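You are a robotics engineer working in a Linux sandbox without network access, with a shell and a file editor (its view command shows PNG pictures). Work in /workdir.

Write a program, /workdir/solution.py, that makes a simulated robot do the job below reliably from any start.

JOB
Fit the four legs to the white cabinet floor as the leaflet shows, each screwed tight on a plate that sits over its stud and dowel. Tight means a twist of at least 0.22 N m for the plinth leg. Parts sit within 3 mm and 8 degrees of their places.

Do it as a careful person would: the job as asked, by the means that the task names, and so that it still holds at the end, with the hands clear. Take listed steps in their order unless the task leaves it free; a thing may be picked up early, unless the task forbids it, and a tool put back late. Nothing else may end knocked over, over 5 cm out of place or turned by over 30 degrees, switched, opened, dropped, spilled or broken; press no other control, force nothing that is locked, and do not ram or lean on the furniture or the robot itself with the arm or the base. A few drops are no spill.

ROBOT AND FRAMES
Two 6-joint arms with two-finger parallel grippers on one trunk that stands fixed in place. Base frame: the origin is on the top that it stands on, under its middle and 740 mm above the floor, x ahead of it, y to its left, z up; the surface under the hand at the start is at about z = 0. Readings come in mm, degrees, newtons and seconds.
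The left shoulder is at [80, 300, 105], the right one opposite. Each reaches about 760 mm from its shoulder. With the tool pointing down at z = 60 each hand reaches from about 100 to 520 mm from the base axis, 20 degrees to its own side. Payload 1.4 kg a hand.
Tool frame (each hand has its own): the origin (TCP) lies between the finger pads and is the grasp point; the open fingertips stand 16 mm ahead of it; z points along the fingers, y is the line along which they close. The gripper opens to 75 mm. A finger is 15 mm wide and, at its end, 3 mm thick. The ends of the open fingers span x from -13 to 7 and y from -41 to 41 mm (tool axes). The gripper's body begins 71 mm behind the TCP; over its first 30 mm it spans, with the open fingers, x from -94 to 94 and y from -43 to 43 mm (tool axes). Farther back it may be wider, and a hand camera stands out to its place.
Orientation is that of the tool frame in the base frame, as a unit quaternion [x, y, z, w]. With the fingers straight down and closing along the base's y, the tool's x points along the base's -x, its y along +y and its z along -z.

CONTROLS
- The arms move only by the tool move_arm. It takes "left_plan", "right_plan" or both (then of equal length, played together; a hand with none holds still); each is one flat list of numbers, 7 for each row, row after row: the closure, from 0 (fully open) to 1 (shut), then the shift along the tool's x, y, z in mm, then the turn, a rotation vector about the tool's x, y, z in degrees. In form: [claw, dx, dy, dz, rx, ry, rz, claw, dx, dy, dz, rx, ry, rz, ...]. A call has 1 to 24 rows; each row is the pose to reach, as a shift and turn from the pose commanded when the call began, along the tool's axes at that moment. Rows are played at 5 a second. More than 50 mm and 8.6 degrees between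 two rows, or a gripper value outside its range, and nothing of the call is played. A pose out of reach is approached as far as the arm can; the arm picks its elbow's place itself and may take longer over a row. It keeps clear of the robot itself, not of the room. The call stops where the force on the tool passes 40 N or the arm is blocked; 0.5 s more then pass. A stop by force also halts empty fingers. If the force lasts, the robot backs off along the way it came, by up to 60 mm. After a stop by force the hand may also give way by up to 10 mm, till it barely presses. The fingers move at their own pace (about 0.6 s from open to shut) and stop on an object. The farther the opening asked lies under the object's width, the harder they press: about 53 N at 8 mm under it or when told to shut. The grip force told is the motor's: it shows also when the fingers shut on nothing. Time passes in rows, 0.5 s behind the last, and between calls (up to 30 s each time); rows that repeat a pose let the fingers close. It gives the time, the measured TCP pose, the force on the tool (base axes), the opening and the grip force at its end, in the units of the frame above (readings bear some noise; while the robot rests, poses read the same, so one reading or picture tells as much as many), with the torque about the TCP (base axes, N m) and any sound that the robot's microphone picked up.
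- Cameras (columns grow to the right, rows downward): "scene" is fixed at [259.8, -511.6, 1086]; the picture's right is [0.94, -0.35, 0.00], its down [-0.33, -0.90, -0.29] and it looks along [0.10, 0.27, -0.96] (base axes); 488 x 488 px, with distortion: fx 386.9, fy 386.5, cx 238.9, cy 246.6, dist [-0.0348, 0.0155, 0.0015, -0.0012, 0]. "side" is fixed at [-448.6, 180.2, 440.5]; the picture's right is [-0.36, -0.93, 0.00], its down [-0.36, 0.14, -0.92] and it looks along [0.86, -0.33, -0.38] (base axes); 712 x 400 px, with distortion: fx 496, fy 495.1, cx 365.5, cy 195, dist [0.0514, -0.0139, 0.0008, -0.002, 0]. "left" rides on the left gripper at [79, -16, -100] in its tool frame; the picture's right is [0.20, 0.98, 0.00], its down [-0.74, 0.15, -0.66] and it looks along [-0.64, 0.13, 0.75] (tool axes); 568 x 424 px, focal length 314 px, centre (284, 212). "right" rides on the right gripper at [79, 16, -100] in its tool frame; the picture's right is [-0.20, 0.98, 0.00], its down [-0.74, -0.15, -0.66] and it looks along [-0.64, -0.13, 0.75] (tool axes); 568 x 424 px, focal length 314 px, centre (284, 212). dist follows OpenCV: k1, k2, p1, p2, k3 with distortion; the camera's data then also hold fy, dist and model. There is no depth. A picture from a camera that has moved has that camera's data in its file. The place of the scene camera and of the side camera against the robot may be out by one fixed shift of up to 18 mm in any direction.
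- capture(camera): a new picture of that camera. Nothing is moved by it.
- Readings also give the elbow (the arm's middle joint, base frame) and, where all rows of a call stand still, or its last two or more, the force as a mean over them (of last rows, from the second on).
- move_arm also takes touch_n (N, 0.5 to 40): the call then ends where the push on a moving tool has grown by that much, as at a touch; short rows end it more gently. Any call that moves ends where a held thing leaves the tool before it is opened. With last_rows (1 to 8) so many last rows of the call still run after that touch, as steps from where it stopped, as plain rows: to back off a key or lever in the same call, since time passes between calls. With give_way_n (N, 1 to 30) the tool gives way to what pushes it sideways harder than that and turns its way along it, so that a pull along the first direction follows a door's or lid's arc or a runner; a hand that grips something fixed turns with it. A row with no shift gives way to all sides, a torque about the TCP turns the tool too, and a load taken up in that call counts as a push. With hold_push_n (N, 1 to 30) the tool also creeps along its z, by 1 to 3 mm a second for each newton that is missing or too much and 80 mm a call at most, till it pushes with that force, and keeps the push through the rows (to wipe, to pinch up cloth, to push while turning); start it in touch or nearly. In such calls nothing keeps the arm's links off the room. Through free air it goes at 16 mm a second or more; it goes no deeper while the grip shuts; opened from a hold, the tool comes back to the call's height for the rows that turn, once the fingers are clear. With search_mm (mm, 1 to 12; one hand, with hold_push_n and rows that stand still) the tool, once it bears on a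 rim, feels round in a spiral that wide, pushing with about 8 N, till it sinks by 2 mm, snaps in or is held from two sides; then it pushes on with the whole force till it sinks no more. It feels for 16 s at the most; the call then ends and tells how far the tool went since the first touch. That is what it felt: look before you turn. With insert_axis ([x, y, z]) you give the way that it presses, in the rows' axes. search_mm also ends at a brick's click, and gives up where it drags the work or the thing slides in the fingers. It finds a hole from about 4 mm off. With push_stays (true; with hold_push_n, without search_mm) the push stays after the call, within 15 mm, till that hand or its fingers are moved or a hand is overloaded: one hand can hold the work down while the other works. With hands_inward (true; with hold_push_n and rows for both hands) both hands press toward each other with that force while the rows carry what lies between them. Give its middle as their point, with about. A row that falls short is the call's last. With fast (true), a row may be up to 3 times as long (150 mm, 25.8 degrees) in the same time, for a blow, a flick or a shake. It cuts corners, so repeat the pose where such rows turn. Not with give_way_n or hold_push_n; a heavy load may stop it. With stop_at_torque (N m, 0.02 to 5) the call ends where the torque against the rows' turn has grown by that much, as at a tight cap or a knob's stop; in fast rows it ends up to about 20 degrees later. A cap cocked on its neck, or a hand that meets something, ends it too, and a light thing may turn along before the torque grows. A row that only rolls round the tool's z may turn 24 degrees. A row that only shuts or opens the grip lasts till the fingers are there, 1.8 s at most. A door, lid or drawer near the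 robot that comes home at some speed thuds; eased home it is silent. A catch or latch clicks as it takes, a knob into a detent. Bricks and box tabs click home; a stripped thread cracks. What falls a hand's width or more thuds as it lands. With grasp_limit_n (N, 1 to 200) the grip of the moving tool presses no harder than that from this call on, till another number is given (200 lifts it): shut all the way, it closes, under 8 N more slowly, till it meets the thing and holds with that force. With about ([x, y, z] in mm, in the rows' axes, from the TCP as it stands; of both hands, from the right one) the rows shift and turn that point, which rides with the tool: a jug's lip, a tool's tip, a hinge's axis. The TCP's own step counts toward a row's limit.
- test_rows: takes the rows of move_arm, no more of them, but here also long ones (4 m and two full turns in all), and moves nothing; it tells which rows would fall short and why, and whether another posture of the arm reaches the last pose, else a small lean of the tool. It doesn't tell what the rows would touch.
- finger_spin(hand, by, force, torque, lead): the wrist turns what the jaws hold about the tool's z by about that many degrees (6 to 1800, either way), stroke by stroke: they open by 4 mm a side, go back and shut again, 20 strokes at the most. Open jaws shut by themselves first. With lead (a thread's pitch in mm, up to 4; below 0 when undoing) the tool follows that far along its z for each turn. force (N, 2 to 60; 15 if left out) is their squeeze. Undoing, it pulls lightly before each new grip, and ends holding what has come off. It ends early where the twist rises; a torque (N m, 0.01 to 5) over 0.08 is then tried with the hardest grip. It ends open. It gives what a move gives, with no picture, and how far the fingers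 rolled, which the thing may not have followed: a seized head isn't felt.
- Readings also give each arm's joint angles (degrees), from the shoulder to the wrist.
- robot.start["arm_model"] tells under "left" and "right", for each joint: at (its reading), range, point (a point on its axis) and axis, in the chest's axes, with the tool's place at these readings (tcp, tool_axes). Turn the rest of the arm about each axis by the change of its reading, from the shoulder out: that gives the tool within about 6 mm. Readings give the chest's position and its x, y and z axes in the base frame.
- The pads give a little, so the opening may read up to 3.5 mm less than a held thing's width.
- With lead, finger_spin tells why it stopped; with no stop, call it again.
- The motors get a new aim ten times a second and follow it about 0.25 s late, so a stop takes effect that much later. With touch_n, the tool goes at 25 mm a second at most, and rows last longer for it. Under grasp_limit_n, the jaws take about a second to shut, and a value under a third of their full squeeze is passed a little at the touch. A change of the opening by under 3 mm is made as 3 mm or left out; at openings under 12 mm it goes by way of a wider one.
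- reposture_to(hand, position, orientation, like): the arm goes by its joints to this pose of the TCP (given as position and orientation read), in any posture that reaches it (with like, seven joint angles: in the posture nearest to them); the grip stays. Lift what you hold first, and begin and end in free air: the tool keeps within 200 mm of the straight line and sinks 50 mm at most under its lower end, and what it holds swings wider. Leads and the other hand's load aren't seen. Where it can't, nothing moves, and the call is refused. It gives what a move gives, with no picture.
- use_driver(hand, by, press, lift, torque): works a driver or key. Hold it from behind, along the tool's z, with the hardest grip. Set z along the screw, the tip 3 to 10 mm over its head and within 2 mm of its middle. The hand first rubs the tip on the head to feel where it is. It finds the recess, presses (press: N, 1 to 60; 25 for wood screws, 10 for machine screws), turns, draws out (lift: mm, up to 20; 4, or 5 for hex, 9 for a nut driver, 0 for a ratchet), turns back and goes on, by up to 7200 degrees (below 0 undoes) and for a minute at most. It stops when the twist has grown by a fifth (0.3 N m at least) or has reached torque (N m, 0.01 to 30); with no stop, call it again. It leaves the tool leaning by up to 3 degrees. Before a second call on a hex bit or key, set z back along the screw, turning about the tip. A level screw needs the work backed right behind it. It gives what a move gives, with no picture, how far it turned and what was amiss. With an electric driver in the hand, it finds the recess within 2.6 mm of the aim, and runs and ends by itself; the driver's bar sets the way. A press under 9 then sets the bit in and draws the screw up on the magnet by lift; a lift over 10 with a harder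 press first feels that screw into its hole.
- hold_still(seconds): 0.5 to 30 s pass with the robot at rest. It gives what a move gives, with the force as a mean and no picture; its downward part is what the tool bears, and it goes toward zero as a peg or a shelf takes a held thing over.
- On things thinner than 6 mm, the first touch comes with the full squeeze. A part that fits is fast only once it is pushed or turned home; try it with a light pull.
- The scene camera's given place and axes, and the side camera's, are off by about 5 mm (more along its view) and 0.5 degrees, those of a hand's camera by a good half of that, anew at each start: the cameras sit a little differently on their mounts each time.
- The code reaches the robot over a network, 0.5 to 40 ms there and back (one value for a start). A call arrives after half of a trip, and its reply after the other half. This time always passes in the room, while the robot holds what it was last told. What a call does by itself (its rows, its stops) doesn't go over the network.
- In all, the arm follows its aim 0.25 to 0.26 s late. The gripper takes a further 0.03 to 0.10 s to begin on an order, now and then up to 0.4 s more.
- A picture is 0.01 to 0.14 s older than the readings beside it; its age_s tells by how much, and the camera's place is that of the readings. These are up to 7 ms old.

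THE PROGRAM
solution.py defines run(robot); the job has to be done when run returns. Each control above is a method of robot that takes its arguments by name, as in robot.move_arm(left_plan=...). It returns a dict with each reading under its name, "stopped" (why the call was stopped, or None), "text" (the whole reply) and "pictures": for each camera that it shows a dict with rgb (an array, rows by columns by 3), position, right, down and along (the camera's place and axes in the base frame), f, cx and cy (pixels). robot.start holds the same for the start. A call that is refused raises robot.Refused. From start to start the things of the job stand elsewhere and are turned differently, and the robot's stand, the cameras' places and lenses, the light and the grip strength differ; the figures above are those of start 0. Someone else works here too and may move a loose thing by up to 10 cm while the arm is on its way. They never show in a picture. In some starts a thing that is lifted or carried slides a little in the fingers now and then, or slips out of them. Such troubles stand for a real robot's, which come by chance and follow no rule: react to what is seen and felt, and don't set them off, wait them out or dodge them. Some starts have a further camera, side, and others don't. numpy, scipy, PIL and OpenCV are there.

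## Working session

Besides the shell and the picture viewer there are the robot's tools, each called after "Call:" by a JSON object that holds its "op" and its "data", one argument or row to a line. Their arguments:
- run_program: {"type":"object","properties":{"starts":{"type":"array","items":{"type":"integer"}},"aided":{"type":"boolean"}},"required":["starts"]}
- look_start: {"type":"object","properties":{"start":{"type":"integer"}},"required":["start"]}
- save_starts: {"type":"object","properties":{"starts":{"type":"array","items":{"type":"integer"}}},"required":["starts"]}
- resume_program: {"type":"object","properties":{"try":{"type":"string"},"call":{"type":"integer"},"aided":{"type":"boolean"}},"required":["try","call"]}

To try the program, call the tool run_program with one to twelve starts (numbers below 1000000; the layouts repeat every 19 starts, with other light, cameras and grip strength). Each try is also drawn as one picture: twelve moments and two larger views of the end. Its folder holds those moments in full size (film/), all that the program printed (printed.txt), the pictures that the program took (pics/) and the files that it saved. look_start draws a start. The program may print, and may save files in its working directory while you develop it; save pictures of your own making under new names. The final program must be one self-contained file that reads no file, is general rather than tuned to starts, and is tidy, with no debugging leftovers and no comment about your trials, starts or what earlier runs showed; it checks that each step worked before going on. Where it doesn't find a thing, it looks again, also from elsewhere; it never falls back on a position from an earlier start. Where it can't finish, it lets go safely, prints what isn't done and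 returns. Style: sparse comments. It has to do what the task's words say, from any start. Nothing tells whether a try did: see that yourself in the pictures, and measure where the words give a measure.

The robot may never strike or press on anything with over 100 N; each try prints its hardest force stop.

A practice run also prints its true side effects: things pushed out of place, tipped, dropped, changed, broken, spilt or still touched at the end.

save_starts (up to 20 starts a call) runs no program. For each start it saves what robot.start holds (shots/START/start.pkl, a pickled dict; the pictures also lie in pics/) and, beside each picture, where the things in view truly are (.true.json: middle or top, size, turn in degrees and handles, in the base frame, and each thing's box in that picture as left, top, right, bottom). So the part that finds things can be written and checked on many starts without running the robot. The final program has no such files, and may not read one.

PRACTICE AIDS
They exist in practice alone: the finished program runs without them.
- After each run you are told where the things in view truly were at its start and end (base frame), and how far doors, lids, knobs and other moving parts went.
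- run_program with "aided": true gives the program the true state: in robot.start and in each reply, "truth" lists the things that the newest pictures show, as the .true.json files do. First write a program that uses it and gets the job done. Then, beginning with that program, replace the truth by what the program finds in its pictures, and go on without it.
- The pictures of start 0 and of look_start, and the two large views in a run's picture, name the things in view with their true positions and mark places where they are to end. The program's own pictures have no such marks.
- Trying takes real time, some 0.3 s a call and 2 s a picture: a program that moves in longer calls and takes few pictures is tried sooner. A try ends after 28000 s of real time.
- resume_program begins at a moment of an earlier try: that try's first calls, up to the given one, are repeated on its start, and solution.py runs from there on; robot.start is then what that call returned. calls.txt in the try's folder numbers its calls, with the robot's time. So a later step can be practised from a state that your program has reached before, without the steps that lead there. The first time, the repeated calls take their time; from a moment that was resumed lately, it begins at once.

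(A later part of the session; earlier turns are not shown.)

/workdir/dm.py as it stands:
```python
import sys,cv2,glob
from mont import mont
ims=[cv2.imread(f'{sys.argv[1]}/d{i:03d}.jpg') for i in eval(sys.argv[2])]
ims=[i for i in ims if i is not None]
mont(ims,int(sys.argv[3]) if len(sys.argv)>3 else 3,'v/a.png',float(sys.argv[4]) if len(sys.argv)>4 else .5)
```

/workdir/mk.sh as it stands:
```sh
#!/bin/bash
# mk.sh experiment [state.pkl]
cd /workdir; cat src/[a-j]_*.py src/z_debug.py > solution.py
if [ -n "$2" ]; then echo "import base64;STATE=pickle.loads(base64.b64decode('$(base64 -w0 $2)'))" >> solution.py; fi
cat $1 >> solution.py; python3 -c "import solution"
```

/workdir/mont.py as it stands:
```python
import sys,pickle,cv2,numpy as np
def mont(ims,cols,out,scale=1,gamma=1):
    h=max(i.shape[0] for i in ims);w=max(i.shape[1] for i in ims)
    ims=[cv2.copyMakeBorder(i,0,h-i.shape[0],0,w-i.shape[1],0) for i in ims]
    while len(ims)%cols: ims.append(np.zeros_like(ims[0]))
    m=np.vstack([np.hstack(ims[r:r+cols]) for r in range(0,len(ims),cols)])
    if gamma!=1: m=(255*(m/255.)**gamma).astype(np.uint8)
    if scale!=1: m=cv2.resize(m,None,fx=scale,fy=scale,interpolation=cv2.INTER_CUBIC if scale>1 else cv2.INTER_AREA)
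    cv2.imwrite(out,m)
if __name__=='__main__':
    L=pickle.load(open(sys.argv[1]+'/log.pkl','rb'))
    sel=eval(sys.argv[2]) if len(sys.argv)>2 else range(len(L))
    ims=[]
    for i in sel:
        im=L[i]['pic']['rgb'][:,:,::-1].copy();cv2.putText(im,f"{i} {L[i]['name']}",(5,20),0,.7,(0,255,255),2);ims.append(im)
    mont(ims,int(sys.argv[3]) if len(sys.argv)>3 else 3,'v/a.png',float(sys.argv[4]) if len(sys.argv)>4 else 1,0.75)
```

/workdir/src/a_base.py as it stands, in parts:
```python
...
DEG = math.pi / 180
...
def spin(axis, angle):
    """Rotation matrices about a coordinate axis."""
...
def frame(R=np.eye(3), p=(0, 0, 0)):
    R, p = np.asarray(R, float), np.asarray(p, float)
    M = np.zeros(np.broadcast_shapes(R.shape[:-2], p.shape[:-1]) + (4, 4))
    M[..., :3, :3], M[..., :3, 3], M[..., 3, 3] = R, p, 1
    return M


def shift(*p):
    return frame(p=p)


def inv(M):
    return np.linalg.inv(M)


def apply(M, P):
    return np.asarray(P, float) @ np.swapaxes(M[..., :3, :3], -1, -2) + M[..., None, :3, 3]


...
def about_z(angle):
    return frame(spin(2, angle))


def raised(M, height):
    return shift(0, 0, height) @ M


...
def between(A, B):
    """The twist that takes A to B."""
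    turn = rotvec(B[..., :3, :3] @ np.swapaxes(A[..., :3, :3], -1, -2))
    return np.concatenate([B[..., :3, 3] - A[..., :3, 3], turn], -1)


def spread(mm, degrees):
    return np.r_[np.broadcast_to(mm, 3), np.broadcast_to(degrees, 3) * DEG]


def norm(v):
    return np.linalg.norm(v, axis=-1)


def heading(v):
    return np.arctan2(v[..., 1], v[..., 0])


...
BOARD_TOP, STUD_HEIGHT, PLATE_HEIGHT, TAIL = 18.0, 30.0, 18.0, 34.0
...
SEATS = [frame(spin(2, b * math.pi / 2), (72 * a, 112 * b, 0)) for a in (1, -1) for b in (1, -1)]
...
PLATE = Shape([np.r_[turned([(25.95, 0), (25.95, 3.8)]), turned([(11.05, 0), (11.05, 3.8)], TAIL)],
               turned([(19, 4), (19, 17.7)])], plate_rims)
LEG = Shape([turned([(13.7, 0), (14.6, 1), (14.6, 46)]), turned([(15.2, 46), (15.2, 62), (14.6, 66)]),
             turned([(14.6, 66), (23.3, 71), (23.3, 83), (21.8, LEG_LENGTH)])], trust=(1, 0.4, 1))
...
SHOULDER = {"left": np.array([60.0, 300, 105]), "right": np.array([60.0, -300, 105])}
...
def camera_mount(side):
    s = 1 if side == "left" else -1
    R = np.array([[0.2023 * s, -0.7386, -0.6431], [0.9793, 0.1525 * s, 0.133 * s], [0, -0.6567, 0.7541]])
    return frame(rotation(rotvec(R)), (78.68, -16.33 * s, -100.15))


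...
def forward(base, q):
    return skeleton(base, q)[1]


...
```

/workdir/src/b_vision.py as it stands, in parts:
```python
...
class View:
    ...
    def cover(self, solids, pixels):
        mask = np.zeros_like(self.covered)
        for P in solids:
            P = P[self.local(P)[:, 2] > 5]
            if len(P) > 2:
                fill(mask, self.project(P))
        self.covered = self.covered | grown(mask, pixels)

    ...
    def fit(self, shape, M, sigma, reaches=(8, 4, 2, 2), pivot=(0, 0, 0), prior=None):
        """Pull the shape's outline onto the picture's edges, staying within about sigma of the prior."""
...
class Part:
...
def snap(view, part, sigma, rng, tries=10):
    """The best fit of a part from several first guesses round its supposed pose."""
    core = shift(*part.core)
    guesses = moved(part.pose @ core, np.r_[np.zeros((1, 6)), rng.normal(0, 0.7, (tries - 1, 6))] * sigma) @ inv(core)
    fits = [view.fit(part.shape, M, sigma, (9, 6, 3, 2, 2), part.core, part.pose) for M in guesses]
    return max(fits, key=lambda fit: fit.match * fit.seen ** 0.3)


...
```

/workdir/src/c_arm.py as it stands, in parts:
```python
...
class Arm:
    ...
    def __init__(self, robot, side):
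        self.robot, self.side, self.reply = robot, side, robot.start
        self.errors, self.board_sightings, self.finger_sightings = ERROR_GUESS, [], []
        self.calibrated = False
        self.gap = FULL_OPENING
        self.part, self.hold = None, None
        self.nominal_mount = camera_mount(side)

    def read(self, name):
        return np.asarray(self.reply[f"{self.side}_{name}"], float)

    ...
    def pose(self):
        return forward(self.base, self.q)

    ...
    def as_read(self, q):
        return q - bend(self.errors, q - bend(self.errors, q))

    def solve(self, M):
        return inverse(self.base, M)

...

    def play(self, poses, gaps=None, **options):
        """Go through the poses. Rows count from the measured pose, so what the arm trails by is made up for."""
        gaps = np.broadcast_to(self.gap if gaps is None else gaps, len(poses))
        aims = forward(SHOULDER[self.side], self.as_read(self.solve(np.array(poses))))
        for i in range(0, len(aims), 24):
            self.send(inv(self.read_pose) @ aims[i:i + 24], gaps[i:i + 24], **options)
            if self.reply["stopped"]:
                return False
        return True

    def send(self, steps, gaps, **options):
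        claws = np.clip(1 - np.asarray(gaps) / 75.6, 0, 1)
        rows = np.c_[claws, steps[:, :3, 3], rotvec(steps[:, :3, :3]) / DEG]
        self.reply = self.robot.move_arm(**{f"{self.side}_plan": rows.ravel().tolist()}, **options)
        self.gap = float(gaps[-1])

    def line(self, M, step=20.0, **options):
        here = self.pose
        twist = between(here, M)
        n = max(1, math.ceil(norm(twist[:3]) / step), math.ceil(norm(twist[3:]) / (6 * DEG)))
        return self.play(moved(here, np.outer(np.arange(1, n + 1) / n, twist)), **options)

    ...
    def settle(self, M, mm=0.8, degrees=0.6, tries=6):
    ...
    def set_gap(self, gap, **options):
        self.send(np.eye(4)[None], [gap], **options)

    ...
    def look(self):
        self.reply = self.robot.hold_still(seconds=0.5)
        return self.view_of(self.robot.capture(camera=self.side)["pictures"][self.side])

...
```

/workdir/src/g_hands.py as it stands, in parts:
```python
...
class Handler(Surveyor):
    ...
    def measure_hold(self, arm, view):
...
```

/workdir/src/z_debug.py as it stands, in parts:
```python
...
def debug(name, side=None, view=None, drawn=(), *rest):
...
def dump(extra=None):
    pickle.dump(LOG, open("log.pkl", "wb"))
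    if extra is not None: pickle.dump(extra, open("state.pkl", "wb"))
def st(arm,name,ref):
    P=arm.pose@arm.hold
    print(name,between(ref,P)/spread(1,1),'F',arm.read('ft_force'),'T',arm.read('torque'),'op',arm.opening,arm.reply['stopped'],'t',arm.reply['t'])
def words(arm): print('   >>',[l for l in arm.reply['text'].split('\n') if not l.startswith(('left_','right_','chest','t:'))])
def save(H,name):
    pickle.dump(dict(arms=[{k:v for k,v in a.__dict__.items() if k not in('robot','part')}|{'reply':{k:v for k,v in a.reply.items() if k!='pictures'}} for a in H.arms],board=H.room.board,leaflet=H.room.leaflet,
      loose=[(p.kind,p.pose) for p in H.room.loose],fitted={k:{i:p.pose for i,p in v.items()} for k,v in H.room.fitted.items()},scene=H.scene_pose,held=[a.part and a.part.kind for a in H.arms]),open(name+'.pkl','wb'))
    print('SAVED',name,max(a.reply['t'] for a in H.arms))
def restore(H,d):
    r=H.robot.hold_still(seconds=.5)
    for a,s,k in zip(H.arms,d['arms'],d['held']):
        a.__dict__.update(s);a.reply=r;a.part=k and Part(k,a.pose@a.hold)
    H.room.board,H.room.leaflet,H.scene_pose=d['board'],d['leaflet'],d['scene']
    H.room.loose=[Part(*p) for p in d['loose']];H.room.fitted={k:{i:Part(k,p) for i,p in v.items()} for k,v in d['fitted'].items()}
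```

View /workdir/v/a.png

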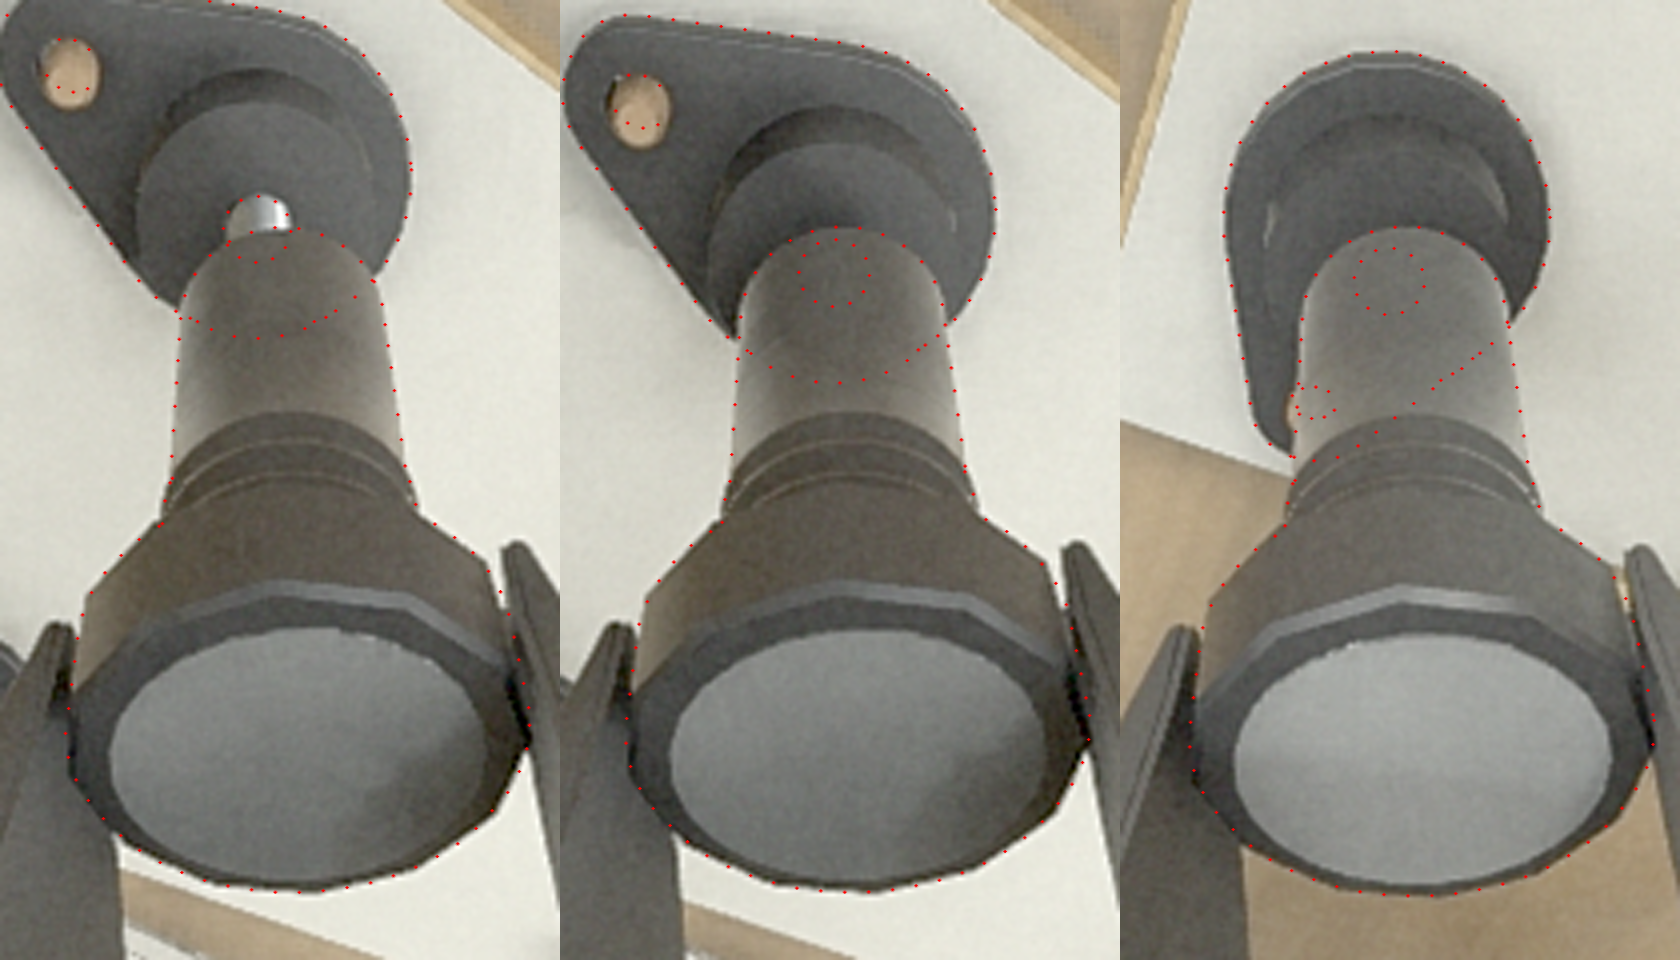

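```bash
cd /workdir && cat > exp/e8.py <<'EOF'

def rel(H,a,seat,name,pic=False):
    v=a.look();f=v.fit(LEG,a.pose@a.hold,spread(1,1.5),(4,2,2),(0,0,42))
    v.cover([apply(f.pose,P) for P in LEG.solids],2)
    g=v.fit(PLATE,seat,spread((3,3,.5),(.3,.3,2)),(6,3,2,2),(0,0,9))
    tip=f.pose[:3,3];d=tip-v.pose[:3,3];d/=norm(d)
    tip=tip+d*1.6
    print(name,'tip-plate',tip-g.pose[:3,3],'kin',(a.pose@a.hold)[:3,3]-seat[:3,3],'tilt',f.pose[:2,2]/DEG,'F',a.read('mean force'),round(f.match,2),round(g.match,2))
    if pic: debug(name,a.side,v,[(LEG,f.pose),(PLATE,g.pose)])
    return tip-g.pose[:3,3]
def run(robot):
  H=Handler(robot);room=H.room;restore(H,STATE);a=H.arms[1];part=a.part
  try:
    seat=room.board@SEATS[3];goal=raised(seat,PLATE_HEIGHT)
    now=a.pose@a.hold
    goal=frame(spin(2,heading(now[:3,0])),goal[:3,3])
    n=0
    for off in [(0,0),(0,0),(1,0),(0,-1),(-1,0),(0,1),(0,0),(1,1),(-1,-1),(1,-1),(-1,1),(0,0),(2,0),(-2,0),(0,2),(0,-2)]:
        G=shift(off[0]+.4,off[1]-.9,0)@goal
        a.line(raised(G,17)@inv(a.hold));a.settle(raised(G,15.5)@inv(a.hold),0.5)
        for h in (12,9,7):
            a.line(raised(G,h)@inv(a.hold))
        r=rel(H,a,seat,str(off))
        if r[2]<28.5 and n==0: save(H,'m1');n=1
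  finally: dump()
EOF
./mk.sh exp/e8.py runs/010_start9/m0.pkl
```

```text
(no output)
```

Call:
{"op": "resume_program", "data": {
  "try": "010_start9",
  "call": 137
}}

```text
start 9: the program ran to its end; ended at 279 s after 189 calls; force stops 0; side effects: plinth leg is still touched; picture: runs/012_start9/film.png
truly, at the start (base frame, mm): leg plate middle [286.0, 444.0, 9.0], turned 125.0 degrees; leg plate middle [157.0, 206.0, 9.0], turned 47.0 degrees; leg plate middle [127.0, -110.0, 9.0], turned 24.0 degrees; leg plate middle [250.0, -234.0, 9.0], turned -176.0 degrees; plinth leg middle [260.0, 310.0, 20.0], turned -105.0 degrees; plinth leg middle [555.0, 265.0, 20.0], turned 149.0 degrees; plinth leg middle [332.0, -320.0, 20.0], turned -20.0 degrees; plinth leg middle [533.0, -248.0, 20.0], turned -135.0 degrees; leg stand middle [372.0, 338.0, 13.0], turned -97.0 degrees; leg stand middle [379.0, -372.0, 13.0], turned -68.0 degrees; leaflet middle [551.0, -6.0, 133.0], turned -100.0 degrees; brad box middle [670.0, -530.0, 18.0], turned -73.0 degrees; pine offcut middle [670.0, 610.0, 10.0], turned -121.0 degrees
truly, at the end (base frame, mm): leg plate middle [286.0, 444.0, 9.0], turned 125.0 degrees; leg plate middle [157.0, 206.0, 9.0], turned 47.0 degrees; leg plate middle [377.0, -92.0, 27.0], turned -90.0 degrees; leg plate middle [233.0, -92.0, 27.0], turned -90.0 degrees; plinth leg middle [260.0, 310.0, 20.0], turned -105.0 degrees; plinth leg middle [555.0, 265.0, 20.0], turned 149.0 degrees; plinth leg middle [235.0, -83.0, 91.0], turned 159.0 degrees; plinth leg middle [533.0, -248.0, 20.0], turned -135.0 degrees; leaflet middle [551.0, -6.0, 133.0], turned -100.0 degrees; leg stand middle [379.0, -373.0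, 13.0], turned -68.0 degrees; leg stand middle [372.0, 338.0, 13.0], turned -97.0 degrees
(0, 0) tip-plate [ 0.51  0.15 30.17] kin [ 1.07 -0.95 31.22] tilt [-0.42 -0.59] F [-1.95 -1.65  4.79] 0.95 0.93
(0, 0) tip-plate [ 0.53 -0.84 30.4 ] kin [ 0.39 -0.83 31.5 ] tilt [-0.38 -0.45] F [2.16 1.77 8.81] 0.94 0.91
(1, 0) tip-plate [ 1.61 -0.36 30.14] kin [ 2.07 -1.05 31.19] tilt [-0.64 -0.64] F [0.05 0.09 7.51] 0.95 0.91
(0, -1) tip-plate [ 1.    0.24 30.22] kin [ 1.36 -0.18 31.28] tilt [-0.62 -0.62] F [-0.21 -0.21  6.09] 0.95 0.93
(-1, 0) tip-plate [-1.28 -0.32 24.28] kin [-0.5  -0.86 25.45] tilt [0.12 0.  ] F [1.47 1.79 0.39] 0.97 0.93
SAVED m1 187.8
(0, 1) tip-plate [ 0.85  1.13 30.22] kin [ 1.11  0.81 31.29] tilt [-0.41 -0.28] F [1.61 1.   7.53] 0.93 0.91
(0, 0) tip-plate [-0.84 -0.21 24.84] kin [ 0.38 -0.65 26.04] tilt [0.48 0.16] F [0.03 0.25 0.02] 0.97 0.91
(1, 1) tip-plate [ 1.    0.03 30.05] kin [ 1.29  0.15 31.1 ] tilt [-0.08  0.13] F [-0.9  -1.36  5.97] 0.94 0.9
(-1, -1) tip-plate [-1.11 -0.75 24.39] kin [-0.49 -1.03 25.49] tilt [0.2  0.27] F [ 0.3  -0.27 -0.58] 0.97 0.92
(1, -1) tip-plate [ 1.22 -1.   30.18] kin [ 2.1  -1.35 31.24] tilt [-0.46 -0.82] F [0.33 1.21 7.07] 0.94 0.92
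(-1, 1) tip-plate [-0.75  1.72 30.12] kin [-0.14  1.18 31.19] tilt [-0.1 -0.2] F [1.11 1.25 8.35] 0.95 0.93
(0, 0) tip-plate [ 0.43 -0.85 30.04] kin [ 0.49 -0.82 31.1 ] tilt [-0.15 -0.22] F [1.43 0.88 9.3 ] 0.95 0.92
(2, 0) tip-plate [ 2.7  -1.08 30.1 ] kin [ 2.75 -0.8  31.07] tilt [-0.12 -0.05] F [1.63 0.93 7.72] 0.95 0.91
(-2, 0) tip-plate [-1.23 -0.47 22.99] kin [-1.33 -0.84 24.13] tilt [-0.01  0.04] F [1.99 1.31 0.99] 0.94 0.93
(0, 2) tip-plate [ 1.15  3.06 30.6 ] kin [ 0.58  1.48 31.61] tilt [-1.48 -1.66] F [-0.71 -1.13  6.07] 0.95 0.91
(0, -2) tip-plate [ 1.47 -0.7  30.25] kin [ 1.03 -2.54 31.21] tilt [-0.82 -1.13] F [2.23 2.39 9.53] 0.96 0.93
```

```bash
cd /workdir && grep -n " 18[78]\.[0-9] s" runs/012_start9/calls.txt; cat > exp/e8.py <<'EOF'

def run(robot):
  H=Handler(robot);room=H.room;restore(H,STATE);a=H.arms[1];part=a.part
  try:
    seat=room.board@SEATS[3];goal=raised(seat,PLATE_HEIGHT)
    now=a.pose@a.hold
    goal=frame(spin(2,heading(now[:3,0])),np.r_[now[:2,3],goal[2,3]])
    for h in (5,3,1,-1,-3):
        a.line(raised(goal,h)@inv(a.hold));st(a,f'h{h}',goal)
        if (a.pose@a.hold)[2,3]-goal[2,3]>h+3 or a.reply['stopped']: break
    v=a.look();H.measure_hold(a,v);save(H,'m2')
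    for s in range(4):
      for k in range(4 if s==0 else 8):
        P=a.pose@a.hold;P=frame(spin(2,heading(P[:3,0])),np.r_[goal[:2,3],P[2,3]-2.5])
        Ms=[P@about_z(-t*DEG)@inv(a.hold) for t in (6,12,18,24)]
        a.play(Ms);st(a,'turn',goal)
        if a.reply['stopped'] or abs(a.read('torque')[2])>.4: save(H,'m3');return
      v=a.look();H.measure_hold(a,v)
      a.set_gap(64);a.reply=robot.hold_still(seconds=.5);st(a,'open',goal)
      P=a.pose@a.hold;P=frame(spin(2,heading(P[:3,0])),np.r_[goal[:2,3],P[2,3]])
      a.play([P@about_z(t*DEG)@inv(a.hold) for t in np.arange(1,25)*8]);st(a,'back',goal)
      v=a.look();f=snap(v,Part('leg',a.pose@a.hold),spread(3,3),H.rng);debug('free',a.side,v,[(LEG,f.pose)],f.match,between(goal,f.pose)/spread(1,1))
      a.set_gap(0);st(a,'shut',goal)
    save(H,'m3')
  finally: dump()
EOF
./mk.sh exp/e8.py runs/012_start9/m1.pkl
```

```text
195:195 187.8 s hold_still
196:196 187.8 s capture
197:197 188.6 s move_arm
```

Call:
{"op": "resume_program", "data": {
  "try": "012_start9",
  "call": 196
}}

```text
start 9: the program crashed; ended at 244 s after 47 calls; force stops 0; side effects: none; picture: runs/013_start9/film.png
truly, at the start (base frame, mm): leg plate middle [286.0, 444.0, 9.0], turned 125.0 degrees; leg plate middle [157.0, 206.0, 9.0], turned 47.0 degrees; leg plate middle [127.0, -110.0, 9.0], turned 24.0 degrees; leg plate middle [250.0, -234.0, 9.0], turned -176.0 degrees; plinth leg middle [260.0, 310.0, 20.0], turned -105.0 degrees; plinth leg middle [555.0, 265.0, 20.0], turned 149.0 degrees; plinth leg middle [332.0, -320.0, 20.0], turned -20.0 degrees; plinth leg middle [533.0, -248.0, 20.0], turned -135.0 degrees; leg stand middle [372.0, 338.0, 13.0], turned -97.0 degrees; leg stand middle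 [379.0, -372.0, 13.0], turned -68.0 degrees; leaflet middle [551.0, -6.0, 133.0], turned -100.0 degrees; brad box middle [670.0, -530.0, 18.0], turned -73.0 degrees; pine offcut middle [670.0, 610.0, 10.0], turned -121.0 degrees
truly, at the end (base frame, mm): leg plate middle [286.0, 444.0, 9.0], turned 125.0 degrees; leg plate middle [157.0, 206.0, 9.0], turned 47.0 degrees; leg plate middle [377.0, -92.0, 27.0], turned -90.0 degrees; leg plate middle [233.0, -92.0, 27.0], turned -90.0 degrees; plinth leg middle [260.0, 310.0, 20.0], turned -105.0 degrees; plinth leg middle [555.0, 265.0, 20.0], turned 149.0 degrees; plinth leg middle [233.0, -82.0, 81.0], turned 42.0 degrees; plinth leg middle [533.0, -248.0, 20.0], turned -135.0 degrees; leaflet middle [551.0, -6.0, 133.0], turned -100.0 degrees; leg stand middle [379.0, -373.0, 13.0], turned -68.0 degrees; leg stand middle [372.0, 338.0, 13.0], turned -97.0 degrees
0.   0.01 0.04] op 63.2 None t 222.5
back [  0.32  -2.37 -31.45   0.11   0.84  94.3 ] F [2.3 4.5 1. ] T [-0.12 -0.04 -0.07] op 63.2 None t 227.8
4 free right 0.29 [  0.52   1.43 -28.43  -1.33   0.07  94.32]
shut [  0.79  -1.34 -31.63   0.05   0.68  94.13] F [ 0.  -0.2 -0.1] T [-0.16  0.   -0.02] op 43.7 None t 230.4
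turn [  1.04  -0.16 -32.2   -0.19  -0.06  70.52] F [3.6 4.  3. ] T [-0.53  0.9  -0.01] op 43.7 None t 231.7
turn [  0.21   1.3  -32.28   0.38  -0.3   46.84] F [4.2 2.8 4.7] T [-0.16  0.46  0.08] op 43.7 None t 233.0
turn [  0.69   1.42 -32.52   0.39  -0.6   22.66] F [2.2 0.8 5.2] T [-0.04  0.49  0.08] op 43.7 None t 234.4
turn [  1.18   1.52 -32.89   0.18  -0.57  -1.  ] F [-1.9 -2.8  3.8] T [0.36 0.03 0.04] op 43.7 None t 235.7
turn [  1.52   0.79 -33.17   0.06  -0.45 -24.87] F [1.3 1.3 7.5] T [ 0.   -0.04  0.12] op 43.7 None t 237.0
turn [  1.9    1.79 -33.29   0.46  -0.49 -48.57] F [-2.   2.6  9.4] T [-0.91 -0.32  0.13] op 43.7 None t 238.4
turn [  1.9    2.57 -33.88   0.59   0.15 -72.75] F [0.4 1.  8.5] T [-0.7   0.13  0.18] op 43.7 None t 239.7
turn [  2.5    3.86 -33.89   1.12   0.68 -96.99] F [ 2.8  3.6 13.1] T [-0.6   0.01  0.1 ] op 43.7 None t 241.0
5 hold right 0.46 0.72 [-2.14 -1.26 -3.82] [-4.31  2.6   0.67] 43.70
open [ -9.32  -8.45 -50.05  -3.36   0.3  -96.92] F [-0.4  0.3  1.1] T [-0.03 -0.02  0.02] op 63.7 None t 244.1
Traceback (most recent call last):
  File "solution.py", line 1283, in run
    a.play([P@about_z(t*DEG)@inv(a.hold) for t in np.arange(1,25)*8]);st(a,'back',goal)
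    ~~~~~~^^^^^^^^^^^^^^^^^^^^^^^^^^^^^^^^^^^^^^^^^^^^^^^^^^^^^^^^^^^
  File "solution.py", line 706, in play
    self.send(inv(self.read_pose) @ aims[i:i + 24], gaps[i:i + 24], **options)
    ~~~~~~~~~^^^^^^^^^^^^^^^^^^^^^^^^^^^^^^^^^^^^^^^^^^^^^^^^^^^^^^^^^^^^^^^^^
  File "solution.py", line 714, in send
    self.reply = self.robot.move_arm(**{f"{self.side}_plan": rows.ravel().tolist()}, **options)
                 ~~~~~~~~~~~~~~~~~~~^^^^^^^^^^^^^^^^^^^^^^^^^^^^^^^^^^^^^^^^^^^^^^^^^^^^^^^^^^^
Refused: row 1 steps farther than a row can; nothing moved
```

```bash
cd /workdir && cat runs/013_start9/printed.txt | head -50; python3 dm.py runs/013_start9 "[0,1,2,3,4,5]" 3 0.5
```

```text
h5 [-0.5   0.68  6.29  0.12 -0.12  0.24] F [4.8 3.6 2.7] T [-0.21  0.31  0.05] op 47.0 None t 189.6
h3 [ 0.24  0.28  5.98  0.23 -0.06 -0.01] F [1.4 1.8 5.3] T [-0.17  0.1   0.04] op 47.0 None t 190.3
h1 [ 0.72  0.51  5.76  0.47 -0.33 -0.02] F [4.1 3.8 8.7] T [-0.3   0.16  0.03] op 47.0 None t 191.1
0 hold right 0.96 0.72 [ 0.35 -0.04 -0.1 ] [0.16 0.51 1.09] 47.00
SAVED m2 192.1
turn [  1.18   0.82   5.52   0.57  -0.51 -24.47] F [-2.7 -1.8  4.4] T [-0.18  0.    0.1 ] op 47.0 None t 193.5
turn [  1.18   1.33   5.3    0.42  -0.57 -48.44] F [-1.5 -1.   7.9] T [-0.41 -0.21  0.15] op 47.0 None t 194.9
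turn [  1.14   1.83   5.19   0.34   0.06 -72.02] F [ 0.9  3.4 12.4] T [-0.87 -0.19  0.12] op 47.0 None t 196.2
turn [  2.03   3.1    4.99   0.97   0.53 -96.35] F [ 0.6  2.3 12.8] T [-0.38 -0.16  0.07] op 47.0 None t 197.5
1 hold right 0.93 0.71 [-0.32 -0.39 -0.36] [ 0.82 -0.65  0.21] 47.00
open [ -3.49  -4.01  -7.33  -2.68  -0.25 -97.17] F [0.9 0.8 1.9] T [-0.07  0.04  0.05] op 62.9 None t 200.6
back [  1.75  -0.48 -11.63  -0.15   0.16  94.13] F [1.9 2.4 1.3] T [-0.01  0.02 -0.06] op 62.9 None t 205.9
2 free right 0.39 [-1.36  3.8  -3.87  1.56 -0.9  94.22]
shut [  1.59  -0.61 -11.84  -0.2    0.27  94.24] F [0.4 0.5 0.4] T [-0.19  0.2   0.02] op 45.4 None t 208.5
turn [  0.58   0.29 -11.98   0.17  -0.3   70.6 ] F [3.4 2.5 3.5] T [-0.41  0.63  0.08] op 45.4 None t 209.8
turn [  0.51   0.55 -12.24   0.22  -0.48  46.65] F [2.  0.8 3.7] T [-0.05  0.51  0.07] op 45.4 None t 211.2
turn [  0.67   0.21 -12.5    0.13  -0.33  22.77] F [3.6 2.8 5.3] T [ 0.08 -0.08  0.1 ] op 45.4 None t 212.5
turn [  0.2    1.   -12.66  -0.01  -0.39  -1.14] F [2.5 2.5 8.7] T [0.05 0.   0.12] op 45.4 None t 214.1
turn [  0.94   0.46 -13.21  -0.08  -0.38 -24.98] F [0.7 0.2 7.1] T [-0.06 -0.13  0.07] op 45.4 None t 215.4
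turn [  1.48   1.07 -13.04   0.09  -0.52 -48.59] F [ 0.5  3.4 10.4] T [-0.8  -0.29  0.1 ] op 45.4 None t 216.7
turn [  1.29   3.36 -13.73   1.01   0.61 -72.57] F [ 0.8  2.6 10.9] T [-0.67 -0.06  0.08] op 45.4 None t 218.0
turn [  2.34   3.11 -13.97   1.08   0.52 -97.25] F [-1.1 -0.3  9.7] T [ 0.02 -0.69  0.04] op 45.4 None t 219.4
3 hold right 0.46 0.64 [-2.6  -1.07 -3.62] [ 2.38 -8.76 -0.7 ] 45.40
open [ -7.1   -6.63 -28.07  -2.48   0.25 -97.16] F [-0.8 -1.2  0.2] T [0.   0.01 0.04] op 63.2 None t 222.5
back [  0.32  -2.37 -31.45   0.11   0.84  94.3 ] F [2.3 4.5 1. ] T [-0.12 -0.04 -0.07] op 63.2 None t 227.8
4 free right 0.29 [  0.52   1.43 -28.43  -1.33   0.07  94.32]
shut [  0.79  -1.34 -31.63   0.05   0.68  94.13] F [ 0.  -0.2 -0.1] T [-0.16  0.   -0.02] op 43.7 None t 230.4
turn [  1.04  -0.16 -32.2   -0.19  -0.06  70.52] F [3.6 4.  3. ] T [-0.53  0.9  -0.01] op 43.7 None t 231.7
turn [  0.21   1.3  -32.28   0.38  -0.3   46.84] F [4.2 2.8 4.7] T [-0.16  0.46  0.08] op 43.7 None t 233.0
turn [  0.69   1.42 -32.52   0.39  -0.6   22.66] F [2.2 0.8 5.2] T [-0.04  0.49  0.08] op 43.7 None t 234.4
turn [  1.18   1.52 -32.89   0.18  -0.57  -1.  ] F [-1.9 -2.8  3.8] T [0.36 0.03 0.04] op 43.7 None t 235.7
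turn [  1.52   0.79 -33.17   0.06  -0.45 -24.87] F [1.3 1.3 7.5] T [ 0.   -0.04  0.12] op 43.7 None t 237.0
turn [  1.9    1.79 -33.29   0.46  -0.49 -48.57] F [-2.   2.6  9.4] T [-0.91 -0.32  0.13] op 43.7 None t 238.4
turn [  1.9    2.57 -33.88   0.59   0.15 -72.75] F [0.4 1.  8.5] T [-0.7   0.13  0.18] op 43.7 None t 239.7
turn [  2.5    3.86 -33.89   1.12   0.68 -96.99] F [ 2.8  3.6 13.1] T [-0.6   0.01  0.1 ] op 43.7 None t 241.0
5 hold right 0.46 0.72 [-2.14 -1.26 -3.82] [-4.31  2.6   0.67] 43.70
open [ -9.32  -8.45 -50.05  -3.36   0.3  -96.92] F [-0.4  0.3  1.1] T [-0.03 -0.02  0.02] op 63.7 None t 244.1
Traceback (most recent call last):
  File "solution.py", line 1283, in run
    a.play([P@about_z(t*DEG)@inv(a.hold) for t in np.arange(1,25)*8]);st(a,'back',goal)
    ~~~~~~^^^^^^^^^^^^^^^^^^^^^^^^^^^^^^^^^^^^^^^^^^^^^^^^^^^^^^^^^^^
  File "solution.py", line 706, in play
    self.send(inv(self.read_pose) @ aims[i:i + 24], gaps[i:i + 24], **options)
    ~~~~~~~~~^^^^^^^^^^^^^^^^^^^^^^^^^^^^^^^^^^^^^^^^^^^^^^^^^^^^^^^^^^^^^^^^^
  File "solution.py", line 714, in send
    self.reply = self.robot.move_arm(**{f"{self.side}_plan": rows.ravel().tolist()}, **options)
```

View /workdir/v/a.png

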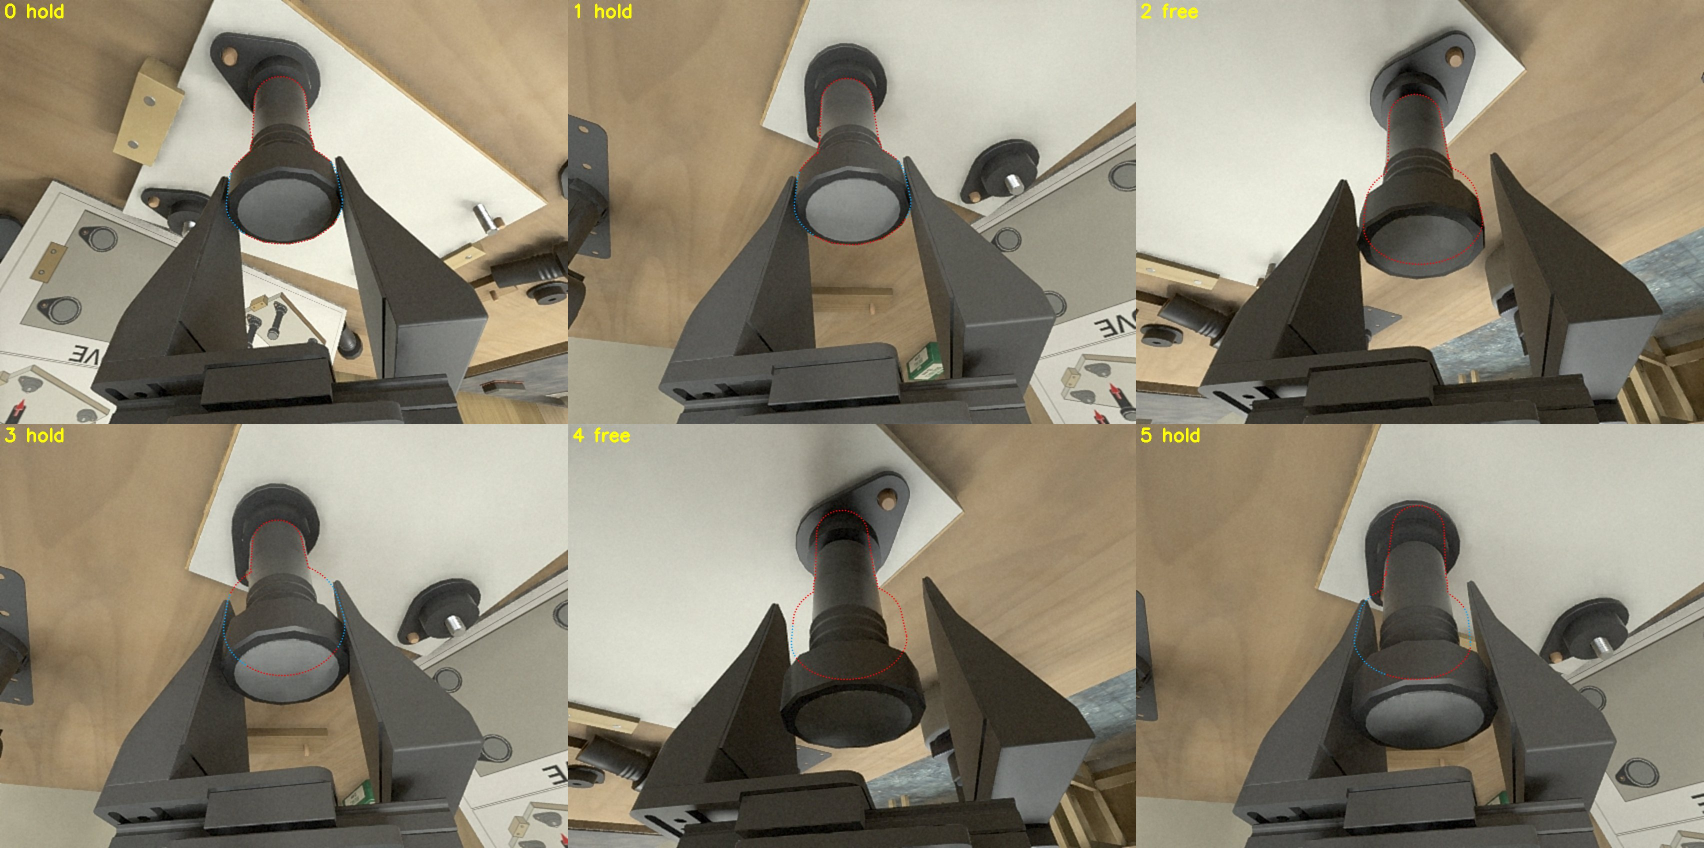

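```bash
cd /workdir && python3 - <<'EOF'
s=open('src/c_arm.py').read()
old=s[s.index("    def play(self"):s.index("    def send(self")]
new='''    def play(self, poses, gaps=None, touching=False, **options):
        """Go through the poses. In free air the rows count from the measured pose, which makes up for what
        the soft arm trails by; in touch they count from the last aim, so that no push builds up."""
        poses = np.array(poses)
        gaps = np.broadcast_to(self.gap if gaps is None else gaps, len(poses))
        for i in range(0, len(poses), 24):
            start = self.aim if touching or i else self.pose
            rows = forward(SHOULDER[self.side], self.as_read(self.solve(np.r_[[start], poses[i:i + 24]])))
            self.send(inv(rows[0]) @ rows[1:], gaps[i:i + 24], **options)
            self.aim = self.pose if self.reply["stopped"] else poses[i:i + 24][-1]
            if self.reply["stopped"]:
                return False
        return True

'''
s=s.replace(old,new)
s=s.replace('''    def line(self, M, step=20.0, **options):
        here = self.pose
''','''    def line(self, M, step=20.0, **options):
        here = self.aim if options.get("touching") else self.pose
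''')
s=s.replace('''        self.nominal_mount = camera_mount(side)
''','''        self.nominal_mount = camera_mount(side)
        self.aim = self.pose
''')
open('src/c_arm.py','w').write(s)
s=open('src/z_debug.py').read()
s=s.replace("a.part=k and Part(k,a.pose@a.hold)","a.part=k and Part(k,a.pose@a.hold);a.aim=s.get('aim',a.pose)")
open('src/z_debug.py','w').write(s)
EOF
cat > exp/e8.py <<'EOF'

def run(robot):
  H=Handler(robot);room=H.room;restore(H,STATE);a=H.arms[1];part=a.part
  try:
    seat=room.board@SEATS[3];goal=raised(seat,PLATE_HEIGHT)
    now=a.pose@a.hold
    goal=frame(spin(2,heading(now[:3,0])),np.r_[now[:2,3],goal[2,3]])
    T=lambda ang,h:raised(goal,h)@about_z(-ang*DEG)@inv(a.hold)
    a.line(T(0,1),3,touching=True);st(a,'push',goal)
    a.play([T(t,1) for t in np.arange(1,13)*8],touching=True,stop_at_torque=.25);st(a,'turn',goal)
    total=96
    for s in range(7):
      h=5.8-total/360*1.5
      a.play([T(96,h)],[66],touching=True);a.reply=robot.hold_still(seconds=.5);st(a,'open',goal)
      a.play([T(96-t,h) for t in np.arange(1,25)*8]);a.settle(T(-96,h),1.5,1);st(a,'back',goal)
      v=a.look();f=snap(v,Part('leg',a.pose@a.hold),spread(3,3),H.rng);debug('free',a.side,v,[(LEG,f.pose)],total,f.match,between(goal,f.pose)/spread(1,1))
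      a.set_gap(0);st(a,'shut',goal);save(H,f'm{s}')
      if total<800:
        a.play([T(-96+t,h-1-t/240) for t in np.arange(1,25)*8],touching=True,stop_at_torque=.25);st(a,'turn',goal)
        if a.reply['stopped']: words(a);break
      else:
        for k in range(16):
          a.play([T(-96+12*k+t,h-1) for t in (6,12,12,12)],touching=True);st(a,f'{total+12*k+12} {96-12*k-12}',goal)
          if a.read('torque')[2]>.7 or a.reply['stopped']: words(a);save(H,'mt');return
      total+=192
  finally: dump()
EOF
./mk.sh exp/e8.py runs/012_start9/m1.pkl
```

```text
(no output)
```

Call:
{"op": "resume_program", "data": {
  "try": "012_start9",
  "call": 196
}}

```text
start 9: the program ran to its end; ended at 306 s after 68 calls; force stops 0; side effects: plinth leg is still touched; picture: runs/014_start9/film.png
truly, at the start (base frame, mm): leg plate middle [286.0, 444.0, 9.0], turned 125.0 degrees; leg plate middle [157.0, 206.0, 9.0], turned 47.0 degrees; leg plate middle [127.0, -110.0, 9.0], turned 24.0 degrees; leg plate middle [250.0, -234.0, 9.0], turned -176.0 degrees; plinth leg middle [260.0, 310.0, 20.0], turned -105.0 degrees; plinth leg middle [555.0, 265.0, 20.0], turned 149.0 degrees; plinth leg middle [332.0, -320.0, 20.0], turned -20.0 degrees; plinth leg middle [533.0, -248.0, 20.0], turned -135.0 degrees; leg stand middle [372.0, 338.0, 13.0], turned -97.0 degrees; leg stand middle [379.0, -372.0, 13.0], turned -68.0 degrees; leaflet middle [551.0, -6.0, 133.0], turned -100.0 degrees; brad box middle [670.0, -530.0, 18.0], turned -73.0 degrees; pine offcut middle [670.0, 610.0, 10.0], turned -121.0 degrees
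truly, at the end (base frame, mm): leg plate middle [286.0, 444.0, 9.0], turned 125.0 degrees; leg plate middle [157.0, 206.0, 9.0], turned 47.0 degrees; leg plate middle [377.0, -92.0, 27.0], turned -90.0 degrees; leg plate middle [233.0, -92.0, 27.0], turned -90.0 degrees; plinth leg middle [260.0, 310.0, 20.0], turned -105.0 degrees; plinth leg middle [555.0, 265.0, 20.0], turned 149.0 degrees; plinth leg middle [233.0, -82.0, 79.0], turned 147.0 degrees; plinth leg middle [533.0, -248.0, 20.0], turned -135.0 degrees; leaflet middle [551.0, -6.0, 133.0], turned -100.0 degrees; leg stand middle [379.0, -373.0, 13.0], turned -68.0 degrees; leg stand middle [372.0, 338.0, 13.0], turned -97.0 degrees
77] F [1.3 1.3 1.2] T [-0.2   0.19  0.08] op 46.2 None t 271.8
900 60 [ 0.81  2.06  2.37  0.27 -0.51 61.04] F [ 1.2 -0.2  1.1] T [-0.27  0.53  0.07] op 46.2 None t 273.2
912 48 [ 1.23  2.23  2.55  0.32 -0.63 48.88] F [-0.6 -0.8  0.5] T [0.   0.11 0.09] op 46.2 None t 274.5
924 36 [ 1.6   2.17  2.51  0.32 -0.68 36.7 ] F [1.5 0.9 0.8] T [-0.2   0.28  0.07] op 46.2 None t 275.8
936 24 [ 1.76  2.19  2.37  0.39 -0.76 24.82] F [1.9 2.  1.9] T [-0.16  0.32  0.05] op 46.2 None t 277.1
948 12 [ 2.11  2.06  2.34  0.29 -0.84 12.91] F [1.4 0.7 0. ] T [-0.16  0.22  0.08] op 46.2 None t 278.5
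960 0 [ 2.36  1.9   2.26  0.28 -0.67  0.93] F [-0.5 -1.7  0.6] T [ 0.04 -0.05  0.04] op 46.2 None t 279.8
972 -12 [  2.82   1.49   2.15   0.2   -0.73 -11.26] F [-0.6  1.5  0.6] T [-0.13 -0.05  0.09] op 46.2 None t 281.1
984 -24 [  3.14   1.09   2.2    0.16  -0.85 -23.17] F [ 1.3  0.7 -0.3] T [-0.13 -0.06  0.09] op 46.2 None t 282.5
996 -36 [  3.19   0.74   2.13   0.06  -0.79 -34.96] F [0.2 2.7 0.6] T [-0.52  0.04  0.09] op 46.2 None t 283.8
1008 -48 [  3.54   0.36   2.15   0.    -0.92 -47.23] F [1.9 2.5 1.7] T [-0.45  0.05  0.08] op 46.2 None t 285.1
1020 -60 [  3.69  -0.05   2.11   0.02  -0.95 -59.3 ] F [3.2 4.1 2.1] T [-0.62  0.14  0.09] op 46.2 None t 286.5
1032 -72 [  3.41  -0.26   2.    -0.01  -0.93 -71.19] F [1.1 3.1 2.4] T [-0.52  0.08  0.07] op 46.2 None t 287.8
1044 -84 [  3.09  -0.35   1.85  -0.01  -0.94 -83.23] F [2.9 3.1 1.7] T [-0.36  0.11  0.09] op 46.2 None t 289.1
1056 -96 [  2.92  -0.14   1.84   0.24  -0.64 -95.44] F [4.2 3.2 3.2] T [-0.73  0.68  0.11] op 46.2 None t 290.5
open [  2.16   0.15   1.78   0.03  -0.44 -95.55] F [1.4 2.5 3.1] T [-0.05 -0.03  0.07] op 65.1 None t 292.4
back [-1.15  0.8   2.24  0.38 -0.09 96.04] F [-3.7 -3.8 -3. ] T [ 0.05 -0.03 -0.02] op 65.1 None t 298.6
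5 free right 1056 0.81 [ 2.65 -1.12  1.95 -0.11 -0.06 95.4 ]
shut [-0.47  1.45  2.28  0.15 -0.2  96.03] F [-1.  -0.8 -0.4] T [ 0.24 -0.13 -0.02] op 47.0 None t 301.2
SAVED m5 301.2
1068 84 [ 0.15  1.79  2.17  0.21 -0.43 84.95] F [2.3 2.8 2.1] T [-1.09  1.17  0.14] op 47.0 None t 302.5
1080 72 [ 0.38  2.07  2.09  0.19 -0.44 73.6 ] F [2.4 1.  0.9] T [-0.52  0.79  0.19] op 47.0 None t 303.8
1092 60 [ 1.18  1.76  2.04  0.11 -0.42 64.68] F [-0.7 -1.7 -0.3] T [ 0.06 -0.07  0.69] op 47.0 None t 305.1
1104 48 [ 1.65  1.94  1.99  0.2  -0.52 56.59] F [ 2.1 -3.1  0.2] T [-0.15  0.5   1.35] op 47.0 None t 306.5
   >> ["right joints allow a turn about the tool's z of: [170.0, -80.0]"]
SAVED mt 306.5
```

```bash
cd /workdir && head -36 runs/014_start9/printed.txt
```

```text
push [ 0.02  0.54  6.06  0.48 -0.33 -0.02] F [1.3 2.4 4.4] T [-0.25  0.13  0.02] op 47.0 None t 190.0
turn [  1.94   2.92   5.79   1.08   0.41 -95.7 ] F [6.  7.7 7.4] T [-1.23  0.81  0.17] op 47.0 None t 192.9
open [ -0.09   0.47   5.82   0.48   0.28 -96.03] F [-1.6 -0.5 -0.7] T [ 0.04 -0.02  0.  ] op 65.1 None t 195.2
back [-0.85  0.22  5.91  0.43  0.08 96.21] F [0.7 1.5 0.5] T [-0.07 -0.03 -0.08] op 65.1 None t 201.2
0 free right 96 0.79 [ 1.93 -0.79  6.27  0.04  0.   96.35]
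shut [-0.47  1.1   5.55  0.2  -0.04 96.3 ] F [ 1.4  1.  -0.6] T [ 0.04  0.04 -0.03] op 46.2 None t 203.8
SAVED m0 203.8
turn [  2.16  -0.05   4.48   0.22  -0.35 -95.13] F [1.7 1.5 1.6] T [-0.38  0.17  0.06] op 46.2 None t 210.0
open [ -0.45  -0.52   4.09  -0.22  -0.13 -95.65] F [0.8 0.6 0.3] T [ 0.03 -0.03 -0.01] op 65.1 None t 211.7
back [-0.42  0.87  5.01  0.49 -0.01 95.68] F [-3.1 -2.8 -2. ] T [-0.03 -0.12 -0.05] op 65.1 None t 217.2
1 free right 288 0.85 [ 2.22 -0.8   5.52  0.29  0.11 96.66]
shut [-0.63  1.73  5.15  0.43 -0.2  95.92] F [1.9 1.2 0.2] T [-0.05  0.16  0.01] op 47.0 None t 219.9
SAVED m1 219.9
turn [  2.64  -0.61   4.44   0.12  -0.68 -95.44] F [3.1 3.4 2.7] T [-0.51  0.24  0.07] op 47.0 None t 225.2
open [  1.07   1.09   4.2    0.04  -0.03 -95.9 ] F [2.3 1.6 0.2] T [-0.07 -0.09  0.03] op 65.1 None t 227.5
back [-1.24 -0.21  4.05  0.2  -0.03 96.19] F [ 0.2 -1.4 -1.1] T [ 0.02 -0.04 -0.03] op 65.1 None t 233.5
2 free right 480 0.75 [ 1.67 -0.43  4.23 -0.09 -0.01 96.2 ]
shut [ 0.6   0.87  4.29  0.35 -0.36 96.02] F [-1.4 -0.6 -0.2] T [ 0.25 -0.3  -0.06] op 46.2 None t 236.1
SAVED m2 236.1
turn [  2.87  -0.52   3.32   0.19  -0.52 -95.54] F [6.4 8.  5.3] T [-0.87  0.66  0.08] op 46.2 None t 241.4
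open [ -0.89  -1.7    2.69  -0.35  -0.19 -95.56] F [-0.2 -0.9 -0.1] T [ 0.   -0.02  0.02] op 65.3 None t 243.2
back [ 0.24  0.59  3.82  0.07 -0.36 96.01] F [2.4 3.  2. ] T [ 0.03 -0.03 -0.03] op 65.3 None t 249.3
3 free right 672 0.86 [ 2.01 -0.65  3.89  0.25 -0.23 96.34]
shut [ 0.39  0.49  3.41 -0.15 -0.19 96.17] F [-1.2 -2.  -0.3] T [ 0.53 -0.42  0.01] op 47.0 None t 251.8
SAVED m3 251.8
turn [  2.73  -0.79   2.66   0.04  -0.85 -95.29] F [3.2 5.6 0. ] T [-0.66  0.48  0.06] op 47.0 None t 258.4
open [  1.74  -0.13   2.8   -0.03  -0.6  -95.55] F [2.9 2.6 0.7] T [-0.05 -0.08  0.01] op 65.1 None t 260.1
back [-1.23 -0.41  2.25  0.21 -0.02 96.04] F [ 1.2  0.  -0.1] T [ 0.02  0.   -0.03] op 65.1 None t 266.2
4 free right 864 0.85 [ 2.   -0.49  3.    0.15 -0.13 96.13]
shut [-0.16  1.66  2.72  0.07 -0.38 96.16] F [ 0.2 -1.9 -0.3] T [ 0.43 -0.17 -0.05] op 46.2 None t 269.2
SAVED m4 269.2
876 84 [ 0.24  1.68  2.57  0.22 -0.42 84.69] F [-1.  -0.5  0.3] T [-0.05  0.08  0.08] op 46.2 None t 270.5
888 72 [ 0.58  1.69  2.49  0.12 -0.44 72.77] F [1.3 1.3 1.2] T [-0.2   0.19  0.08] op 46.2 None t 271.8
900 60 [ 0.81  2.06  2.37  0.27 -0.51 61.04] F [ 1.2 -0.2  1.1] T [-0.27  0.53  0.07] op 46.2 None t 273.2
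912 48 [ 1.23  2.23  2.55  0.32 -0.63 48.88] F [-0.6 -0.8  0.5] T [0.   0.11 0.09] op 46.2 None t 274.5
924 36 [ 1.6   2.17  2.51  0.32 -0.68 36.7 ] F [1.5 0.9 0.8] T [-0.2   0.28  0.07] op 46.2 None t 275.8
```

```bash
cd /workdir && tail -8 runs/014_start9/calls.txt; cat > exp/e8.py <<'EOF'

def run(robot):
  H=Handler(robot);room=H.room;restore(H,STATE);a=H.arms[1];part=a.part
  try:
    goal=a.aim@a.hold
    T=lambda ang:goal@about_z(-ang*DEG)@inv(a.hold)
    for t in range(4,80,4):
        a.play([T(t)]*3,touching=True);st(a,f'{t}',goal)
        if a.reply['stopped'] or 'sound' in a.reply['text']: words(a);print(a.reply.keys());break
  finally: dump()
EOF
./mk.sh exp/e8.py runs/014_start9/mt.pkl
```

```text
257 298.6 s move_arm
258 299.6 s hold_still
259 299.6 s capture
260 301.2 s move_arm
261 302.5 s move_arm
262 303.8 s move_arm
263 305.1 s move_arm
264 306.5 s move_arm
```

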